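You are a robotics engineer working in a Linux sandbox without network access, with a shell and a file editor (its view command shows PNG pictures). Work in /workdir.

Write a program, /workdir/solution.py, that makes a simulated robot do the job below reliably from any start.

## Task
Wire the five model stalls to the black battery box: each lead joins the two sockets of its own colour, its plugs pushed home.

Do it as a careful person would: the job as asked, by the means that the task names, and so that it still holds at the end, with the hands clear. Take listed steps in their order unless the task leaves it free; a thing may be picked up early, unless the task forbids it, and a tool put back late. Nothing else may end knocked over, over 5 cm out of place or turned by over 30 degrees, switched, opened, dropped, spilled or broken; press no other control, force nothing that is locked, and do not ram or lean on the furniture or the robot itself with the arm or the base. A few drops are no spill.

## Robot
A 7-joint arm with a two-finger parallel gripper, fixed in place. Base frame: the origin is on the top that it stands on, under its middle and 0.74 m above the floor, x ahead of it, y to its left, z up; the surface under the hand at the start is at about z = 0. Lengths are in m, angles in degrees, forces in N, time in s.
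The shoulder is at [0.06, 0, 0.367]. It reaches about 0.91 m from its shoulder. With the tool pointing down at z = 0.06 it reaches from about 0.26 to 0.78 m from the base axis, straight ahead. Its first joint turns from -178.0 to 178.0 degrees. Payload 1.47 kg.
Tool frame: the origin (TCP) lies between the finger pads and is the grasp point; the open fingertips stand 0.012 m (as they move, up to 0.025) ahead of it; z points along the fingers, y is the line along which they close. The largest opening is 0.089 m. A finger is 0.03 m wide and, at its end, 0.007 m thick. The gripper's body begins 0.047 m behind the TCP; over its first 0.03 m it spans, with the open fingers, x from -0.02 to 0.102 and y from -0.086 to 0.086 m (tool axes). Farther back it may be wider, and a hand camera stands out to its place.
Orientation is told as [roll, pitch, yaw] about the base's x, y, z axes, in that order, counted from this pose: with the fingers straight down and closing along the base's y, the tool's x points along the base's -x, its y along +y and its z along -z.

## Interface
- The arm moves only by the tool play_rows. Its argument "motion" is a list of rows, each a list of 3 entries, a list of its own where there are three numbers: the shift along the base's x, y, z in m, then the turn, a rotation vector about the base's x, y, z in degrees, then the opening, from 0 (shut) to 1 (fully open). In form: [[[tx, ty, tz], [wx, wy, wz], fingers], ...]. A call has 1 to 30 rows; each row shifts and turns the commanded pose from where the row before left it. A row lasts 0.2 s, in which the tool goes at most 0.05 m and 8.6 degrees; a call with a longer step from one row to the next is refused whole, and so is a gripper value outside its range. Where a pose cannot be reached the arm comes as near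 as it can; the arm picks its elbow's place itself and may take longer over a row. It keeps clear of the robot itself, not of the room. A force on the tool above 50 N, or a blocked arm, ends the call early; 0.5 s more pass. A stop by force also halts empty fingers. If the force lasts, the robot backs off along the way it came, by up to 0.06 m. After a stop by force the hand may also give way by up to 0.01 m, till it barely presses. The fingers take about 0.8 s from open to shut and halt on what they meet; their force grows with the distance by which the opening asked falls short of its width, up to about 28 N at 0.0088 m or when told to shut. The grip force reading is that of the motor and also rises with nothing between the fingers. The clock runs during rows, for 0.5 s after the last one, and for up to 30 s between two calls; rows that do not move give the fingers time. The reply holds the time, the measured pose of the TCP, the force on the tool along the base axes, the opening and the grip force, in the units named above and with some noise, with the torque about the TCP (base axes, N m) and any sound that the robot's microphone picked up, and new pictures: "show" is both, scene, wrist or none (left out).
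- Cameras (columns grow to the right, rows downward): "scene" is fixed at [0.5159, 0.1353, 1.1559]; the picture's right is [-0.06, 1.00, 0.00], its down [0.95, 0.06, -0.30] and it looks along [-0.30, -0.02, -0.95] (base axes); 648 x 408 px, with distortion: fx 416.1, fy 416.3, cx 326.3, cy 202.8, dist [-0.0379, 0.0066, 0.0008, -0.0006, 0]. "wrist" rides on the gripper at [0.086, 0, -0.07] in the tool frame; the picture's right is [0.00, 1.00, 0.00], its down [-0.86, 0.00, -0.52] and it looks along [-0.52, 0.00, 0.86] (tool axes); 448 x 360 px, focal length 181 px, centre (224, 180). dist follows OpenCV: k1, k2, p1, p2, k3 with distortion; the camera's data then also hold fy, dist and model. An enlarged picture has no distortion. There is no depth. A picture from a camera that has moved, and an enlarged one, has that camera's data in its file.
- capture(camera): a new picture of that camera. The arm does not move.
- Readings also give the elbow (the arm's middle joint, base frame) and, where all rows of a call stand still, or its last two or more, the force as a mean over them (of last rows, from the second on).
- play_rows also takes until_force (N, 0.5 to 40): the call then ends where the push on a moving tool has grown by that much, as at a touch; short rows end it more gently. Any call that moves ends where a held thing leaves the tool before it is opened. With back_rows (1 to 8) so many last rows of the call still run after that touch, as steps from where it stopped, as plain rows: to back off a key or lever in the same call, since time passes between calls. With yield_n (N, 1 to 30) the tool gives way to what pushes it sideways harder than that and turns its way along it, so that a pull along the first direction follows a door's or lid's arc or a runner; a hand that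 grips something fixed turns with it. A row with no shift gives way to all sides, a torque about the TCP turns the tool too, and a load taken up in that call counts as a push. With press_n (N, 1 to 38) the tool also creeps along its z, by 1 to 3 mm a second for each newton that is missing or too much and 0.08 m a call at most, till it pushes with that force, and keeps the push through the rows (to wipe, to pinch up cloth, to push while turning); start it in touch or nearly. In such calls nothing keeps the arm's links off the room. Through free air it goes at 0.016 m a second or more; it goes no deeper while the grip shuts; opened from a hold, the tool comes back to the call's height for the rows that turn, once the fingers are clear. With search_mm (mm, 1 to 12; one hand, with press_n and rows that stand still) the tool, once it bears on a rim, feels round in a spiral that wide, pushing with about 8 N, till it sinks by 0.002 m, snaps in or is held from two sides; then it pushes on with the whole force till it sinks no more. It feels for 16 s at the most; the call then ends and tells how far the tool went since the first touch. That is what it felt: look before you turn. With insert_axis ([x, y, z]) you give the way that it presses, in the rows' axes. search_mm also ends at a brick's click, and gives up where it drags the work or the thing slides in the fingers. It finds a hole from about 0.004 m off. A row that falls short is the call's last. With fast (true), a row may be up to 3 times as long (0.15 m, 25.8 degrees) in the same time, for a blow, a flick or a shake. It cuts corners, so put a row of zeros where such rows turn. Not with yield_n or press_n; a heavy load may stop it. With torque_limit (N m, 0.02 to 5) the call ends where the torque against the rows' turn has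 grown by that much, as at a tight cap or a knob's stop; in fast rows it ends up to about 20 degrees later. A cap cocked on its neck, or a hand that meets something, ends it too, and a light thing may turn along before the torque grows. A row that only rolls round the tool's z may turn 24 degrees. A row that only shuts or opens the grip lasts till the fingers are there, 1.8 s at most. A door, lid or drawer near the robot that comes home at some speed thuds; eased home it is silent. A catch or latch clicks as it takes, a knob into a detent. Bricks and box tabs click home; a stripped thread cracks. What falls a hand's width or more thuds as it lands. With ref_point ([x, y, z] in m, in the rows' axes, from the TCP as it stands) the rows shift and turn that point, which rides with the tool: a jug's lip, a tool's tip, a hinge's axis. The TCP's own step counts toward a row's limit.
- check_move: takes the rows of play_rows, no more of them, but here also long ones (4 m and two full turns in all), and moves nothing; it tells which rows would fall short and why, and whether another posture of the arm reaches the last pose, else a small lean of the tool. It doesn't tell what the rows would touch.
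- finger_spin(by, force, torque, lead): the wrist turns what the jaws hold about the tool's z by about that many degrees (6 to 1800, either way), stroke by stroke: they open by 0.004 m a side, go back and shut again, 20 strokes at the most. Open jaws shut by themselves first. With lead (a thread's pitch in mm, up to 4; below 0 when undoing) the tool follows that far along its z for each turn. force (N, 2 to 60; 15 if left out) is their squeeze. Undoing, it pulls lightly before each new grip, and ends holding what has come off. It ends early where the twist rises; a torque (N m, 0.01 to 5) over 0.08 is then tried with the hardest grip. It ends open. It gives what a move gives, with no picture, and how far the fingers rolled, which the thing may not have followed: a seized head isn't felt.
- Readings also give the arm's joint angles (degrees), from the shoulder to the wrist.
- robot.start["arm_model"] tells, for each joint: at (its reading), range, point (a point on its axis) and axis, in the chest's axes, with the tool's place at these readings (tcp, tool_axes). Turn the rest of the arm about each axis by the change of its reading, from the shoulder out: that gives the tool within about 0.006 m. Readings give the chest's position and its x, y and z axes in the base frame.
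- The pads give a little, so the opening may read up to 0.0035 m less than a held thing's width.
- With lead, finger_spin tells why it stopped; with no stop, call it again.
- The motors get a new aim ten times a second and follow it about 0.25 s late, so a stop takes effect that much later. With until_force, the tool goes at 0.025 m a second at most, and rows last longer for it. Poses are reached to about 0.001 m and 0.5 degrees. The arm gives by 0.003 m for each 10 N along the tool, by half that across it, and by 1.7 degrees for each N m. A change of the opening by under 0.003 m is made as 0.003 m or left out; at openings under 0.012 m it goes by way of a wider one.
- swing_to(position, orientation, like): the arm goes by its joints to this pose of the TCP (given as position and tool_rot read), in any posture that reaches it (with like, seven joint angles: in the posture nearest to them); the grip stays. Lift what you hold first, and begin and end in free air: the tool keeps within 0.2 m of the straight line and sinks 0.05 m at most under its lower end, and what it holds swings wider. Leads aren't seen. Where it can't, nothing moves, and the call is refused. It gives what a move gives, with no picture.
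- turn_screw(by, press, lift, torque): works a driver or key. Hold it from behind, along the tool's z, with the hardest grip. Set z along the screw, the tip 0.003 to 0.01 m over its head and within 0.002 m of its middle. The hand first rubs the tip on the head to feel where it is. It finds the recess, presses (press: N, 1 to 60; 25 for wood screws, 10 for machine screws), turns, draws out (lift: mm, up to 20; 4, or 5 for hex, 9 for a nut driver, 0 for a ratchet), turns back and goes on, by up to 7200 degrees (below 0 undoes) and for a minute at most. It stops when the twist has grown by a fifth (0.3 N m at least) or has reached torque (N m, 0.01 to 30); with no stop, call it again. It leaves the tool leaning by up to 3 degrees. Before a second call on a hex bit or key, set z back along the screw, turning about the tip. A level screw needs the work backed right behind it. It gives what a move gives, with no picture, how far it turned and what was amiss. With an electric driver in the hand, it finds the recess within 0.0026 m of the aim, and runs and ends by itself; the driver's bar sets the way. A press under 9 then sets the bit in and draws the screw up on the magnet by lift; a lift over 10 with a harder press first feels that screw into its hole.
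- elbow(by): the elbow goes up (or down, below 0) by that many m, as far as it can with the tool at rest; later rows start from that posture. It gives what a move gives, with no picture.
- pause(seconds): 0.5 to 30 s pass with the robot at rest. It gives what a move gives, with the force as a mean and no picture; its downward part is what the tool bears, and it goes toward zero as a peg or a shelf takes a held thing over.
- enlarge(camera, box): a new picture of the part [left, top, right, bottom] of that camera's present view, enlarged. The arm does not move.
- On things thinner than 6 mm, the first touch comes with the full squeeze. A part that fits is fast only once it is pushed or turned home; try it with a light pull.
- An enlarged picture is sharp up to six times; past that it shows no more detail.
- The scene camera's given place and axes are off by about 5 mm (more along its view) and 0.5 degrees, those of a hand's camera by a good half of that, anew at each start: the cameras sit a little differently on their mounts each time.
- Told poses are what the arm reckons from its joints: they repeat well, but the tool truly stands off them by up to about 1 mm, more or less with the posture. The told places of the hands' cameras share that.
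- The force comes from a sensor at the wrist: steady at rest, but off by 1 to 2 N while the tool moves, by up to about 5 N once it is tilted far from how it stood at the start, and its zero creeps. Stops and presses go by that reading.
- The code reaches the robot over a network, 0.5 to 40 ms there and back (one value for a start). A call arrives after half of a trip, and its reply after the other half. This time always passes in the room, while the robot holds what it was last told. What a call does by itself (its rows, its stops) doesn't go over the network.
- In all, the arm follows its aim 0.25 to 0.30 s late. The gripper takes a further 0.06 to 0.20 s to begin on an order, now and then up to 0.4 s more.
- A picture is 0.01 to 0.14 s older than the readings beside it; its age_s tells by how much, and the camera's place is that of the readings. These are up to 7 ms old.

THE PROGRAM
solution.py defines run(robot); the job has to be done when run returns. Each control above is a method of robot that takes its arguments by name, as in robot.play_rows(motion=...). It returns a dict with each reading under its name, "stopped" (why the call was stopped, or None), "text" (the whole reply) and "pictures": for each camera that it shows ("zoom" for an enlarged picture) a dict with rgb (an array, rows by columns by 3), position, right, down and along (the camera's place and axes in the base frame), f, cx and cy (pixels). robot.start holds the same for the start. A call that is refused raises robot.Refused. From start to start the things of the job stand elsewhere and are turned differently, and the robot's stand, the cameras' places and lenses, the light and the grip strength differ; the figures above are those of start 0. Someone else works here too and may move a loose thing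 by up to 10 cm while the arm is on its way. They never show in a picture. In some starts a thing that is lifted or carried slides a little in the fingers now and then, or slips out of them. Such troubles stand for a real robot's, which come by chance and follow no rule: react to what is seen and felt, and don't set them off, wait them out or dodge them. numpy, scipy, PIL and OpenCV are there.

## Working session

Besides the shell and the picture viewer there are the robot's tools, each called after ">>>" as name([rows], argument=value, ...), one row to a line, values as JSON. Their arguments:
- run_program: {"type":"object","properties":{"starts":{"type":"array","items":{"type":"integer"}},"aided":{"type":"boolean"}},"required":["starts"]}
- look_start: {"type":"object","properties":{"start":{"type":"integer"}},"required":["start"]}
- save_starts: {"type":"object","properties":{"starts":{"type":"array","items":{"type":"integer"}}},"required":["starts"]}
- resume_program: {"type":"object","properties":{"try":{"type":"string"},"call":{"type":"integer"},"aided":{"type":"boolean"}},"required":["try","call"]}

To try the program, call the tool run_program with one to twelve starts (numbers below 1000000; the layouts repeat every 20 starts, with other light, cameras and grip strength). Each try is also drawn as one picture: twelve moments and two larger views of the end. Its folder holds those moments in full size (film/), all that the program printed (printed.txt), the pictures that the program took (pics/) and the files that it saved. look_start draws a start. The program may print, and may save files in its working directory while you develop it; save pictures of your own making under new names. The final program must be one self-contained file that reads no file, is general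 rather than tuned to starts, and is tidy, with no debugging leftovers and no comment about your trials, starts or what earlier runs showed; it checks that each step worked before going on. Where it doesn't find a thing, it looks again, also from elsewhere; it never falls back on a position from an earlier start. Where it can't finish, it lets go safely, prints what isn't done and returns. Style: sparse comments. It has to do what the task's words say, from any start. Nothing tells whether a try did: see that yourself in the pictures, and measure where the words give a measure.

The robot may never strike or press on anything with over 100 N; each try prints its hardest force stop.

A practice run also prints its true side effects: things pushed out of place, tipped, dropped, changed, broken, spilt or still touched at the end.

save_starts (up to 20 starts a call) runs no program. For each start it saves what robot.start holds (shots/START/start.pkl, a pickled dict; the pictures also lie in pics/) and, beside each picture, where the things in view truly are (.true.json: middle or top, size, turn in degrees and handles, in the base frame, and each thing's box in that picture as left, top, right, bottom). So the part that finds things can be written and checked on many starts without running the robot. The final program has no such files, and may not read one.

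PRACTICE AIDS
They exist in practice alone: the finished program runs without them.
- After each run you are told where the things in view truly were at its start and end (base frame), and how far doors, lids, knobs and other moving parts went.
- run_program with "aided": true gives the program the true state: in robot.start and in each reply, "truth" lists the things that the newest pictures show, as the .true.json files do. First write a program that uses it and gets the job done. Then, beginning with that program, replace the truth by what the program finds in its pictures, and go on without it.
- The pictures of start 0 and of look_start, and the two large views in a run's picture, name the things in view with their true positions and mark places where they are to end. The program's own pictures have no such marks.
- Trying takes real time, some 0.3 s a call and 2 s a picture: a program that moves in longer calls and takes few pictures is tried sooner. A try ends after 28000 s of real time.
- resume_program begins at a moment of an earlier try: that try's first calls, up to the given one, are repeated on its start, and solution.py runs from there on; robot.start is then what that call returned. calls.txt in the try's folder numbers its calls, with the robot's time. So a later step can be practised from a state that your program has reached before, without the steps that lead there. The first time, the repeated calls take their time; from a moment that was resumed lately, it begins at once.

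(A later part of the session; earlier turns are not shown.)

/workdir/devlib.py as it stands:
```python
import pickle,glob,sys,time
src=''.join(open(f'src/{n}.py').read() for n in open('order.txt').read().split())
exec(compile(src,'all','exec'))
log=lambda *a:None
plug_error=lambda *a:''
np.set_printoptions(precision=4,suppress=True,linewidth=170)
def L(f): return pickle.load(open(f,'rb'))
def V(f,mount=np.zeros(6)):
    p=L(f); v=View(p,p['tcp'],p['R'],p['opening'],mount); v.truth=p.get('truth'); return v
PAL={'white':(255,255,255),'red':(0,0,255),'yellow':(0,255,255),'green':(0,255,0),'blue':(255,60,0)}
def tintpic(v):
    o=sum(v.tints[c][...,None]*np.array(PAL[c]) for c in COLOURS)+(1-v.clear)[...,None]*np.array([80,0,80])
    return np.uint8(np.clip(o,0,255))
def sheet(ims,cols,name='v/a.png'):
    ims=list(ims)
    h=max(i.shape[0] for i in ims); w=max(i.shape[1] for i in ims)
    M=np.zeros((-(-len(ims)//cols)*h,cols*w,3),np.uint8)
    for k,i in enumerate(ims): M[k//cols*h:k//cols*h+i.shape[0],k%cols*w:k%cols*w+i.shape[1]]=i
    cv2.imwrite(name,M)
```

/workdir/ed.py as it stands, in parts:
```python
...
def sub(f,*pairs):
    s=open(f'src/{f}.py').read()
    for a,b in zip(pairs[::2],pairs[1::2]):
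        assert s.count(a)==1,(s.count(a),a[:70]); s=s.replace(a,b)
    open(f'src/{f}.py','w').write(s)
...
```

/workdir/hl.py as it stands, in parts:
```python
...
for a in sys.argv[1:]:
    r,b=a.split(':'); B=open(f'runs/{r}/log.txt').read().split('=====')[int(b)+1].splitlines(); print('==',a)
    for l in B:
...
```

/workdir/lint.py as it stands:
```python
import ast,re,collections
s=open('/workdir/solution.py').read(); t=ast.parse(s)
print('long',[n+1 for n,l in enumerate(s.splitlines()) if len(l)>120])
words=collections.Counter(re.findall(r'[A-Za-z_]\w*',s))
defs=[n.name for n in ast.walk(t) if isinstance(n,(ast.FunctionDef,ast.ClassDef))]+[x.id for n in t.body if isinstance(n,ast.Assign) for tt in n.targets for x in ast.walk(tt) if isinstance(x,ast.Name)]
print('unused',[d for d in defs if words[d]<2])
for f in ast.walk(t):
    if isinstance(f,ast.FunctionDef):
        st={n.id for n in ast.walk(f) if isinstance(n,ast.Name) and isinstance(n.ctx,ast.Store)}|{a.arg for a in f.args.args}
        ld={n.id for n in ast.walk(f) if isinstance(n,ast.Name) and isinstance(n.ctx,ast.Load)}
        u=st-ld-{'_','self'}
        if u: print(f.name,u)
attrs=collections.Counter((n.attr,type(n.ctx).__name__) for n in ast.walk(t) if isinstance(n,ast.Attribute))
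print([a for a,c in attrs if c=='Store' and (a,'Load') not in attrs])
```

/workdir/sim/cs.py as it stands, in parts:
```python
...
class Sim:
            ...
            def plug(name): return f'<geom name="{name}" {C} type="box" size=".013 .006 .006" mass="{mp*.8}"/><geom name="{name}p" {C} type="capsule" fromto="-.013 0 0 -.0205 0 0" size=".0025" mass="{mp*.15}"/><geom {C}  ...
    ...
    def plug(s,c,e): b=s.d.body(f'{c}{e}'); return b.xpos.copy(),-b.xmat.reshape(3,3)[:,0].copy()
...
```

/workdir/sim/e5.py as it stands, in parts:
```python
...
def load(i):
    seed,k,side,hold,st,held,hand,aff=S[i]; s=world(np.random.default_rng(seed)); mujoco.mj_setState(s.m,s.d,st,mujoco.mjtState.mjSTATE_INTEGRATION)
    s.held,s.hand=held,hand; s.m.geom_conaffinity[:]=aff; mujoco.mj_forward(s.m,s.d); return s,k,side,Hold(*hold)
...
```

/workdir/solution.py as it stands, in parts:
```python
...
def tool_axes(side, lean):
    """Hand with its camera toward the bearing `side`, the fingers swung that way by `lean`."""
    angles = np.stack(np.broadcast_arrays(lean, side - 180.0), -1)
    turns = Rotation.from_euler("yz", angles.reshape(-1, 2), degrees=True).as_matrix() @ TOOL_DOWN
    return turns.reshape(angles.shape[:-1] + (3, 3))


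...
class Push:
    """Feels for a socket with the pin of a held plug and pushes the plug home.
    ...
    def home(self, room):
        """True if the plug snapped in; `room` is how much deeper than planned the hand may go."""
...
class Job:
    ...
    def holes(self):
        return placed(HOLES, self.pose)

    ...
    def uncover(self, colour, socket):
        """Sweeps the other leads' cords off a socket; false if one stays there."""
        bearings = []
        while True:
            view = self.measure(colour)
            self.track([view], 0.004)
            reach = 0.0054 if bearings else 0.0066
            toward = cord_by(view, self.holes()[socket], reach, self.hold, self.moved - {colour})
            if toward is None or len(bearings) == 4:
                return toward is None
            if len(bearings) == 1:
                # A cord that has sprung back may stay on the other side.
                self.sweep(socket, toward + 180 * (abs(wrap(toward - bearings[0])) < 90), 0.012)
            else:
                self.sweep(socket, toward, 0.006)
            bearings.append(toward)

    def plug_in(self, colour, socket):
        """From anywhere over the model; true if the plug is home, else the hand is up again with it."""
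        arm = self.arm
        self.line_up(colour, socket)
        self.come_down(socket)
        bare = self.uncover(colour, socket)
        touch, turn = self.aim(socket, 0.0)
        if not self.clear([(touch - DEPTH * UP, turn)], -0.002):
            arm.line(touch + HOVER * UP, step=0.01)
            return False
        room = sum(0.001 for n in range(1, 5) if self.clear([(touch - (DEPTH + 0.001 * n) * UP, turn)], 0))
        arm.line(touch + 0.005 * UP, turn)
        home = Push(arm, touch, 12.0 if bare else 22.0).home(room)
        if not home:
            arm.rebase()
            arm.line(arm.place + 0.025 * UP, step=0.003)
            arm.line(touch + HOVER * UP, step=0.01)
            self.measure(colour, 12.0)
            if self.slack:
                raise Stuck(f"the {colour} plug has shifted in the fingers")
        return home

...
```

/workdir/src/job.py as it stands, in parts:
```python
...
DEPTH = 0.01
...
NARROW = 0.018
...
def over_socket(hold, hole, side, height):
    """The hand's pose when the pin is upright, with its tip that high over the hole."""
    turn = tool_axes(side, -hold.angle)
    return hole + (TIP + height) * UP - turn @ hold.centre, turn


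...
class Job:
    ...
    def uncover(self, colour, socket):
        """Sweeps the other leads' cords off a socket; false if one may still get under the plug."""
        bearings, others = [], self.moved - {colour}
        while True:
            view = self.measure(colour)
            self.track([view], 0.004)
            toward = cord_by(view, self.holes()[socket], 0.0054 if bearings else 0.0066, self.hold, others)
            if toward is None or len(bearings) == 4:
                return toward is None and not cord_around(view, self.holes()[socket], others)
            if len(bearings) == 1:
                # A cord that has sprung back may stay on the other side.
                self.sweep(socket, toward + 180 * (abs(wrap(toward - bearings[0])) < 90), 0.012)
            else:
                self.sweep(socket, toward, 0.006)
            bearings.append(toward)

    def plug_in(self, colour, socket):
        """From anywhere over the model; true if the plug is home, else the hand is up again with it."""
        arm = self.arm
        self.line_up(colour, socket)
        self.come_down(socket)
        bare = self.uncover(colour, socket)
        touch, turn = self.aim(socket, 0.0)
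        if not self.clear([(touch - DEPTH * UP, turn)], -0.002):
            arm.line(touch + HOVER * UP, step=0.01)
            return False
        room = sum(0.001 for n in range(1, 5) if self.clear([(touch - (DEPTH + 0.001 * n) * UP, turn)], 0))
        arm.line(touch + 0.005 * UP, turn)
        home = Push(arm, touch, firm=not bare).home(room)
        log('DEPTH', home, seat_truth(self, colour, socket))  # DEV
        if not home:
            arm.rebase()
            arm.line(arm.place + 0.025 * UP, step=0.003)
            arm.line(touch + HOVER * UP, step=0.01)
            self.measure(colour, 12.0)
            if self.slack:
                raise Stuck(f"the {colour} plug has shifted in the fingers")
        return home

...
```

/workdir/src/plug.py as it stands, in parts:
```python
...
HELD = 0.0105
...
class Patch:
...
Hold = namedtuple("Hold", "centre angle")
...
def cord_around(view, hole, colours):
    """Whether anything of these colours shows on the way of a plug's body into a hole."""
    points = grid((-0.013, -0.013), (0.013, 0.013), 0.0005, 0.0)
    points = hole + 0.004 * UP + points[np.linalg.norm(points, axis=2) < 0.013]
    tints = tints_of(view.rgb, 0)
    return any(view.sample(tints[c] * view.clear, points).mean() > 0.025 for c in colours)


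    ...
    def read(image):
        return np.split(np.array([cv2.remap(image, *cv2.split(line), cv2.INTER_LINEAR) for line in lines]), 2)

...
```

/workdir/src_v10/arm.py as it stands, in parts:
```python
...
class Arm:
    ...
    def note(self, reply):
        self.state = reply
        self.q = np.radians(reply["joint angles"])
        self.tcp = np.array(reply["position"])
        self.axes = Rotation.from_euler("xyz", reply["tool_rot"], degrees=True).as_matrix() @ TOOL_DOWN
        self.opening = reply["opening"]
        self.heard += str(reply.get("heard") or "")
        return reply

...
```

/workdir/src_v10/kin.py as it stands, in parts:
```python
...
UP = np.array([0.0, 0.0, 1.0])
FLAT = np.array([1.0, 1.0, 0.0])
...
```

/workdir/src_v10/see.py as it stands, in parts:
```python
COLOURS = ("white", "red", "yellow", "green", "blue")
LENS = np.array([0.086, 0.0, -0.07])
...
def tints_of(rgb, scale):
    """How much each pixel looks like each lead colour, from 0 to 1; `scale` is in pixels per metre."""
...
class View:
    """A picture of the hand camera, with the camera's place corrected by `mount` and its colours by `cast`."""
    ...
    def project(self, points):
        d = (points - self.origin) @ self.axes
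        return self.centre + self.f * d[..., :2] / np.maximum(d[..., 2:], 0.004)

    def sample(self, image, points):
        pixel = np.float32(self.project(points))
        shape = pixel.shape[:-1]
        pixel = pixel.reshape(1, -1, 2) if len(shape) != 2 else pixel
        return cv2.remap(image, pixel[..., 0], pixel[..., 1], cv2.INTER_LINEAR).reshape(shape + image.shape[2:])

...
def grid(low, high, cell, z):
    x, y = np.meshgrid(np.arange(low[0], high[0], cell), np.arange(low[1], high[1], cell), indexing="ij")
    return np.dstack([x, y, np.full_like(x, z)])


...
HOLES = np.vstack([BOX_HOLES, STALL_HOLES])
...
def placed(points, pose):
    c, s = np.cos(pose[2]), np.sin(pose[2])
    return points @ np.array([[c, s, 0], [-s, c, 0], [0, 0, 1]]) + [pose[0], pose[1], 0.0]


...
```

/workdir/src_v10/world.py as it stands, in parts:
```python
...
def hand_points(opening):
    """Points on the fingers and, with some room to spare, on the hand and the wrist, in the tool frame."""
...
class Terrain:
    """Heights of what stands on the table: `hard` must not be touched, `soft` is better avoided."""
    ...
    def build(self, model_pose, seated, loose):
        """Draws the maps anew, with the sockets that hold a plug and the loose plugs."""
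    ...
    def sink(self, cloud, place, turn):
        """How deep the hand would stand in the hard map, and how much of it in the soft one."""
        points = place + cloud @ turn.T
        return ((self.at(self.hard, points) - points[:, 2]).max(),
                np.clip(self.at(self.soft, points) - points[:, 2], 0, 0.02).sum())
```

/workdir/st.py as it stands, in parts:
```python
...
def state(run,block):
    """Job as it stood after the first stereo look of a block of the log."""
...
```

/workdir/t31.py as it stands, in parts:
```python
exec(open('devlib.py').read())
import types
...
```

```bash
cd /workdir && cat > ca.py <<'E'
exec(open('devlib.py').read())
import json,re
for s,n,px in ((138,792,(235,106)),(128,831,(225,111))):
    p=json.load(open(f'runs/043_start{s}/pics/{n}_zoom.json')); p['rgb']=cv2.imread(f'runs/043_start{s}/pics/{n}_zoom.png')[...,::-1].copy()
    A=np.column_stack([p[k] for k in('right','down','along')]); R=A@np.array([[0,1,0],[-.86,0,-.52],[-.52,0,.86]]); o=np.array(p['position'])
    v=View(p,o-R@LENS,R,0.012,np.zeros(6)); d=A@np.r_[(np.array(px)-v.centre)/v.f,1]; hole=o+d*(0.028-o[2])/d[2]
    pts=grid((-0.013,-0.013),(0.013,0.013),0.0005,0.0); pts=hole+0.004*UP+pts[np.linalg.norm(pts,axis=2)<0.013]; T=tints_of(v.rgb,0)
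    print(s,hole,{c:round(float(v.sample(T[c]*v.clear,pts).mean()),3) for c in COLOURS},cord_around(v,hole,{'yellow','white','red','green'}),cord_around(v,hole,set()))
R=[];ims=[]
for d in sorted(glob.glob('runs/04[12]_*')):
    seen=set()
    for b in open(d+'/log.txt').read().split('=====')[1:]:
        c=b.split()[0]; k=min(eval(re.search(r'\[.*?\]',b).group())); seen.add(c)
        m=re.search(r'DEPTH True.* true (\S+) pic (\d+)',b)
        if not m: continue
        v=V(f'{d}/v{int(m.group(2))-1:03d}.pkl'); t=L(f'{d}/v{int(m.group(2)):03d}.pkl')['truth']
        P=[np.array(x['centre']) for x in t if x['name']==c+' plug']
        if not P: continue
        hole=min(P,key=lambda p:np.linalg.norm(p-v.tcp))*FLAT+HOLES[k,2]*UP
        pts=grid((-0.013,-0.013),(0.013,0.013),0.0005,0.0); pts=hole+0.004*UP+pts[np.linalg.norm(pts,axis=2)<0.013]; T=tints_of(v.rgb,0)
        sh=max([(float(v.sample(T[o]*v.clear,pts).mean()),o) for o in seen-{c}],default=(0,''))
        R.append((k,sh[0],m.group(1),d[5:]))
        if sh[0]>0.015:
            q=np.int32(v.project(hole)); im=np.pad(v.rgb[...,::-1],((200,200),(200,200),(0,0)))[q[1]+130:q[1]+280,q[0]+110:q[0]+290].copy()
            ims.append((sh[0],cv2.putText(im,f'{sh[0]:.3f}{sh[1][:1]} {d[14:]}/{k} T{m.group(1)}',(2,12),0,.42,(255,0,255),1)))
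for k in range(10): print(k,sum(r[1]>0.025 for r in R if r[0]==k),'of',sum(r[0]==k for r in R),end='; ')
print([r for r in R if r[2] not in('0','-0')])
ims.sort(key=lambda x:x[0]); print(len(ims)); sheet([i for _,i in ims[::max(1,len(ims)//50)]][:60],10)
E
python3 ca.py
```

```text
138 [ 0.3064 -0.0616  0.028 ] {'white': 0.053, 'red': 0.0, 'yellow': 0.001, 'green': 0.0, 'blue': 0.894} True False
128 [ 0.3113 -0.0731  0.028 ] {'white': 0.064, 'red': 0.0, 'yellow': 0.016, 'green': 0.0, 'blue': 0.858} True False
0 24 of 24; 1 19 of 24; 2 23 of 24; 3 3 of 24; 4 20 of 24; 5 0 of 24; 6 24 of 24; 7 15 of 24; 8 19 of 24; 9 24 of 24; [(8, 0, '1', '041_start41'), (5, 0.0, '1', '041_start41'), (9, 0.10010358691215515, '1', '041_start41'), (1, 0.32740792632102966, '1', '041_start44'), (8, 0.10548475384712219, '1', '041_start44'), (2, 0.04145653545856476, '1', '041_start44'), (0, 0.2178405225276947, '1', '041_start44'), (8, 0.053126029670238495, '1', '041_start47'), (9, 0.0762118548154831, '1', '041_start47'), (7, 0.030859051272273064, '1', '041_start47'), (3, 0.0783945620059967, '1', '041_start53'), (5, 0.0, '1', '041_start53'), (0, 0.10821326822042465, '1', '041_start53'), (3, 0, '1', '041_start54'), (5, 0, '1', '041_start54'), (8, 0.028252532705664635, '1', '041_start54'), (1, 0, '1', '041_start55'), (5, 0.0, '1', '041_start55'), (9, 0.12445922940969467, '1', '041_start55'), (3, 0, '1', '041_start56'), (5, 0, '1', '041_start56'), (8, 0.10981079936027527, '1', '041_start56'), (9, 0.1919785588979721, '1', '041_start56'), (5, 0, '1', '041_start57'), (9, 0.1027422621846199, '1', '041_start57'), (7, 0.030833430588245392, '1', '041_start57'), (5, 0, '1', '041_start59'), (1, 0.170631542801857, '1', '041_start59'), (8, 0.13229447603225708, '1', '041_start59'), (9, 0.136243537068367, '1',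 '041_start59'), (0, 0.07570890337228775, '1', '041_start59'), (3, 0, '1', '041_start62'), (8, 0.09924794733524323, '1', '041_start62'), (2, 0.6069307923316956, '1', '041_start62'), (9, 0.07511474937200546, '1', '041_start62'), (0, 0.06032385677099228, '1', '041_start62'), (6, 0.11841913312673569, '1', '041_start62'), (9, 0.07801305502653122, '1', '041_start72'), (7, 0.031248269602656364, '1', '041_start72'), (5, 0, '1', '042_start102'), (1, 0.04265701398253441, '1', '042_start102'), (8, 0.07001368701457977, '1', '042_start102'), (6, 0.11628159880638123, '1', '042_start102'), (3, 0, '1', '042_start60'), (5, 0, '1', '042_start60'), (8, 0.05375666171312332, '1', '042_start60'), (3, 0, '1', '042_start63'), (5, 0, '1', '042_start63'), (8, 0.06444891542196274, '1', '042_start63'), (9, 0.06929969042539597, '1', '042_start63'), (3, 0, '1', '042_start66'), (1, 0.10004011541604996, '1', '042_start66'), (7, 0.02003643475472927, '1', '042_start66'), (9, 0.07438816875219345, '1', '042_start66'), (5, 0, '1', '042_start69'), (7, 0.04320572689175606, '1', '042_start69'), (6, 0.10899695008993149, '1', '042_start69'), (3, 0, '1', '042_start71'), (5, 0, '1', '042_start71'), (8, 0.08814239501953125, '1', '042_start71'), (7, 0.07175695151090622, '1', '042_start71'), (9, 0.08218076080083847, '1', '042_start71'), (6, 0.08915017545223236, '2', '042_start71'), (3, 0, '1', '042_start74'), (5, 0, '1', '042_start74'), (8, 0.08043984323740005, '1', '042_start74'), (7, 0.020546644926071167, '1', '042_start74'), (9, 0.06164855137467384, '1', '042_start74'), (5, 0, '1', '042_start77'), (8, 0.09427667409181595, '1', '042_start77'), (0, 0.04242080822587013, '1', '042_start78'), (5, 0, '1', '042_start82'), (5, 0, '1', '042_start92'), (7, 0.03047936223447323, '1', '042_start92'), (2, 0.03819921985268593,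 '1', '042_start92'), (1, 0.039229616522789, '1', '042_start97')]
185
```

View /workdir/v/a.png

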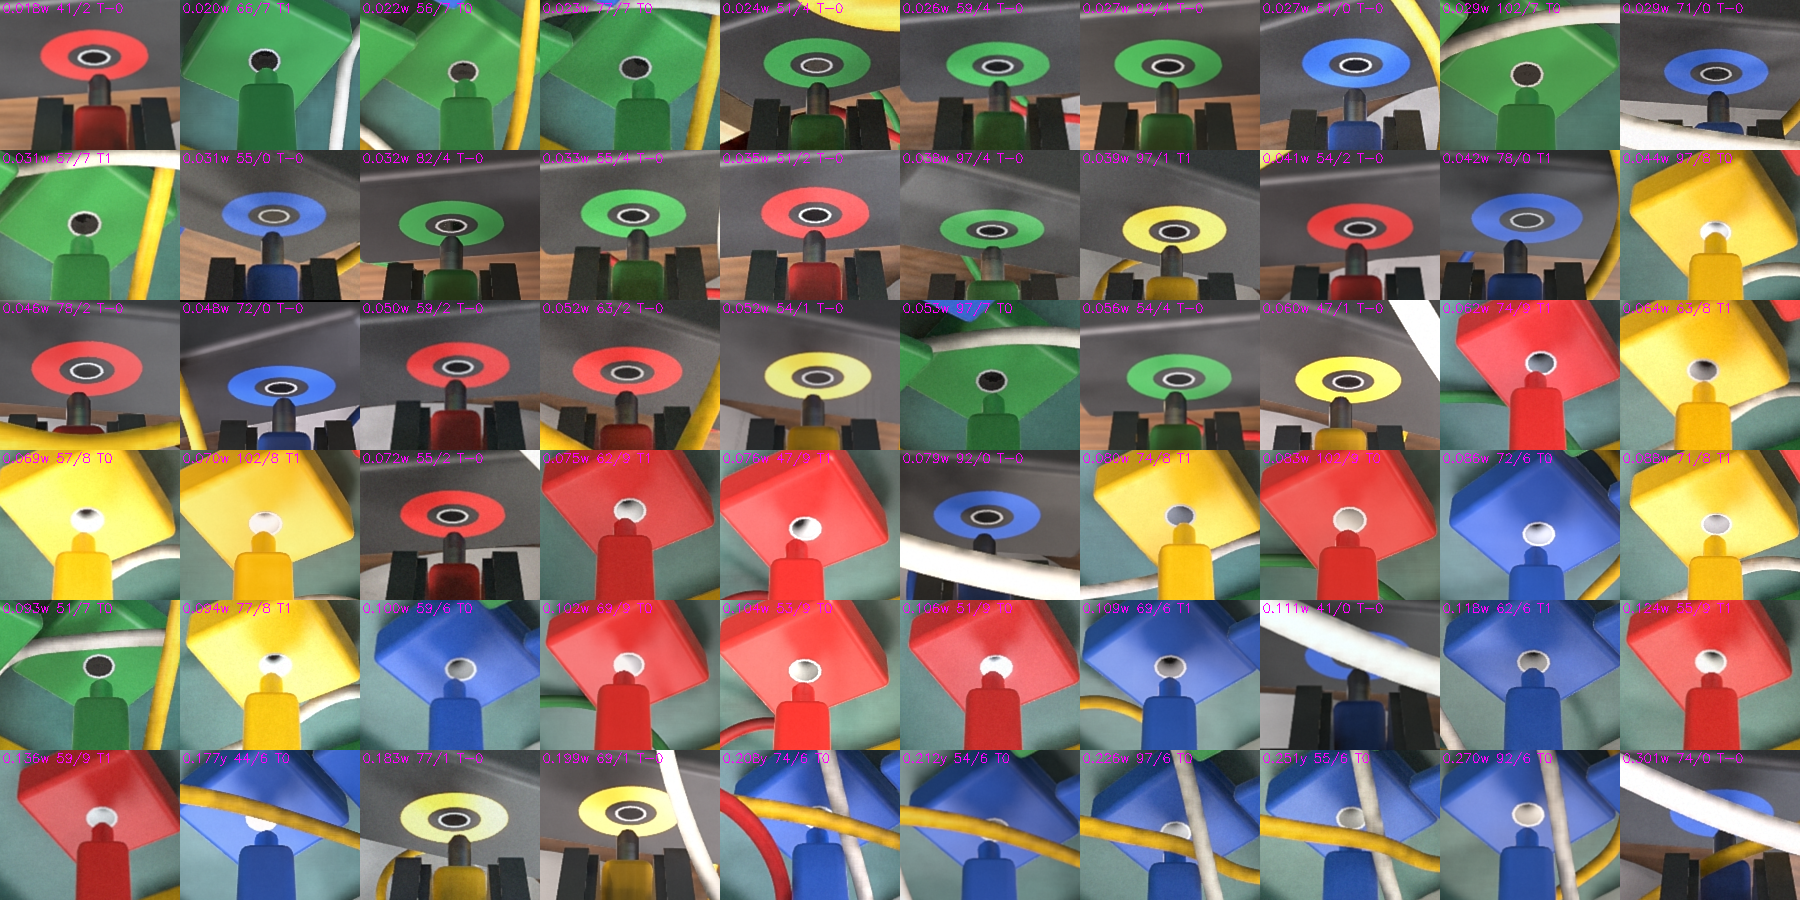

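```bash
cd /workdir && cat > rm.py <<'E'
exec(open('devlib.py').read())
import re
T=Terrain.__new__(Terrain); T.boards=[]; T.clutter=np.zeros((600,900),np.float32)
hand=hand_points(NARROW); rear=hand[hand[:,2]<-0.05]; cam=hand[hand[:,0]>0.058]
out={k:[] for k in range(10)}
for d in sorted(glob.glob('runs/04[12]_*')):
    seated=set()
    for b in open(d+'/log.txt').read().split('=====')[1:]:
        k=min(eval(re.search(r'\[.*?\]',b).group()))
        if 'DEPTH True' not in b: continue
        l=[x for x in b.split('DEPTH True')[0].splitlines() if x.startswith('  HELD')][-1]
        x=[float(v) for v in re.findall(r'-?\d+\.?\d*',l)[:4]]; side=float(re.search(r'side (\S+)',l).group(1))
        yaw=float(re.search(r'model \[\s*\S+\s+\S+\s+(\S+?)\s*\]',open(d+'/log.txt').read()).group(1))
        pose=np.array([0.3,0.05,yaw]); T.build(pose,seated,[]); seated.add(k)
        p,R=over_socket(Hold(np.array(x[:3])/1000,x[3]),placed(HOLES,pose)[k],side,-DEPTH)
        out[k].append([-1000*T.sink(c,p,R)[0] for c in (hand,cam)]+[x[3]])
for k,v in out.items():
    v=np.array(v); print(k,'hand',np.percentile(v[:,0],[0,10,50]).round(),'camera',np.percentile(v[:,1],[0,10,50]).round(),'angle',np.percentile(v[:,2],[0,50,100]))
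E
python3 rm.py
```

```text
0 hand [-1.  1.  4.] camera [0. 1. 5.] angle [28. 30. 34.]
1 hand [-1.  1.  5.] camera [-1.  1.  6.] angle [25.  29.5 33. ]
2 hand [-0.  1.  5.] camera [-0.  1.  6.] angle [22. 29. 32.]
3 hand [0. 1. 4.] camera [0. 1. 7.] angle [23. 29. 36.]
4 hand [-2.  1.  4.] camera [-2.  1.  5.] angle [28. 29. 33.]
5 hand [11. 12. 14.] camera [ 95.  97. 105.] angle [13. 16. 22.]
6 hand [15. 15. 16.] camera [22. 24. 29.] angle [11.  15.5 18. ]
7 hand [13. 14. 15.] camera [16. 22. 26.] angle [11. 16. 21.]
8 hand [12. 14. 15.] camera [22. 24. 27.] angle [10. 17. 21.]
9 hand [14. 15. 15.] camera [101. 105. 110.] angle [ 7.  15.5 19. ]
```

```bash
cd /workdir && cp src_v10/plug.py src/plug.py && python3 - <<'E'
exec(open('ed.py').read())
sub('job','''false if one may still get under the plug."""''','''false if one stays there."""''',
'''                return toward is None and not cord_around(view, self.holes()[socket], others)
''','''                return toward is None
''','for n in range(1, 5) if self.clear','for n in range(1, 9) if self.clear',
'Push(arm, touch, firm=not bare).home(room)','Push(arm, touch, firm=room > 0.0075 or not bare).home(min(room, 0.004))')
E
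python3 build.py final && python3 lint.py; diff solution_v10.txt solution.py; cat > pt.py <<'E'
# spring model of a socket, to exercise Push.home without the robot
import importlib.util,numpy as np
s=importlib.util.spec_from_file_location('s','/workdir/solution.py'); m=importlib.util.module_from_spec(s); s.loader.exec_module(m)
class A:
    def __init__(s,det,cord):
        s.det,s.cord=det,cord; s.place=np.array([.3,0,.005]); s.tcp=s.place.copy(); s.turn=m.tool_axes(50.,-16.); s.opening=.012; s.heard=''; s.state={'ft_force':[0,0,0],'finger_force':28}; s.tr=[]
    def res(s,d):
        if d>.0103: return 1e9
        r=0 if d<.001 else s.det*(d-.001)/.0055 if d<.0065 and not s.heard else .65*s.det
        return r+(s.cord if .0075<d<.0085 else 0)
    def go(s):
        z=s.tcp[2]
        if s.place[2]>z: z=s.place[2]
        while (z-s.place[2])*4000>s.res(-z+1e-5):
            z-=1e-5
            if -z>.0065: s.heard='snap'
        s.tcp=np.array([.3,0,z]); s.state['ft_force']=[0,0,(z-s.place[2])*4000]; s.tr.append(f"{s.state['ft_force'][2]:.0f}@{z*1000:.1f}")
    def still(s,n=1): return s.state
    def nudge(s,d): s.place=s.place+d; s.go()
    def play(s,p,**k): s.place=p[-1][0].copy(); s.go()
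for det,cord,firm in ((8,0,False),(8,0,True),(12,14,False),(12,14,True),(21,14,True),(21,0,True),(21,0,False)):
    a=A(det,cord); print(det,cord,firm,m.Push(a,np.array([.3,0,0]),firm).home(.004),' '.join(a.tr[-9:]))
E
python3 pt.py
```

```text
1762 lines
long []
unused ['run']
find_model {'score'}
[]
799c799,800
<     With the hand at `touch`, the pin's tip should be in the socket's mouth. The push ends at `least` newtons or more.
---
>     With the hand at `touch`, the pin's tip should be in the socket's mouth.
>     A `firm` push goes on after the snap, so that a cord under the plug is squeezed out.
802c803
<     def __init__(self, arm, touch, least):
---
>     def __init__(self, arm, touch, firm):
805c806
<         self.least, self.peak = least, least + 1
---
>         self.firm, self.peak = firm, 13.0
813a815,817
>     def last_push(self, solid):
>         return np.clip(self.peak + 10, 25, 30) if self.firm else 12.0 if solid else self.peak
> 
818c822
<         for _ in range(24):
---
>         for _ in range(28):
822,823c826,827
<             enough = (self.least if solid else self.peak) if snapped else most
<             if z < floor or push > enough or (solid and feeling and not snapped):
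---
>             enough = self.last_push(solid) if snapped else most
>             if z < floor - 0.0015 * (snapped and self.firm) or push > enough or (solid and feeling and not snapped):
826c830
<             shift = -0.0015 * UP
---
>             shift = -(0.001 if snapped and push > 20 else 0.0015) * UP
872a877,878
>         if self.snapped() and self.firm:
>             self.arm.nudge(self.arm.tcp - self.arm.place)
1591c1597
<         bearings = []
---
>         bearings, others = [], self.moved - {colour}
1595,1596c1601
<             reach = 0.0054 if bearings else 0.0066
<             toward = cord_by(view, self.holes()[socket], reach, self.hold, self.moved - {colour})
---
>             toward = cord_by(view, self.holes()[socket], 0.0054 if bearings else 0.0066, self.hold, others)
1616c1621
<         room = sum(0.001 for n in range(1, 5) if self.clear([(touch - (DEPTH + 0.001 * n) * UP, turn)], 0))
---
>         room = sum(0.001 for n in range(1, 9) if self.clear([(touch - (DEPTH + 0.001 * n) * UP, turn)], 0))
1618c1623
<         home = Push(arm, touch, 12.0 if bare else 22.0).home(room)
---
>         home = Push(arm, touch, firm=room > 0.0075 or not bare).home(min(room, 0.004))
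1691c1696
<         """Nearest leads first, so that none is dragged over another; those that cross the model come last."""
---
>         """Right before left, and nearest first so that none is dragged over another; those that cross come last."""
1694c1699
<         return sorted(COLOURS, key=lambda c: (crosses[c], crosses[c] and across[c] > 0, abs(across[c])))
---
>         return sorted(COLOURS, key=lambda c: (crosses[c], across[c] > 0, abs(across[c])))
8 0 False True 2@-2.1 3@-3.2 5@-4.3 6@-5.4 5@-7.2 5@-8.7 5@-10.2 11@-10.3 17@-10.3
8 0 True True 6@-5.4 5@-7.2 5@-8.7 5@-10.2 11@-10.3 17@-10.3 23@-10.3 27@-10.3 0@-10.3
12 14 False True -0@0.5 0@-1.0 2@-2.0 4@-2.9 6@-3.9 8@-4.9 11@-5.8 10@-7.5 16@-7.5
12 14 True True 11@-5.8 10@-7.5 16@-7.5 22@-7.6 15@-10.3 21@-10.3 25@-10.3 29@-10.3 0@-10.3
21 14 True True 18@-5.6 21@-6.4 22@-7.5 26@-7.5 28@-8.1 23@-10.3 27@-10.3 31@-10.3 0@-10.3
21 0 True True 15@-4.8 18@-5.6 21@-6.4 14@-9.6 17@-10.3 23@-10.3 27@-10.3 31@-10.3 0@-10.3
21 0 False True 6@-2.5 9@-3.3 12@-4.1 15@-4.8 18@-5.6 21@-6.4 14@-9.6 17@-10.3 23@-10.3
```

```bash
cd /workdir && rm -rf src_v11 && cp -r src src_v11 && cp solution.py solution_v11.txt
```

```text
(no output)
```

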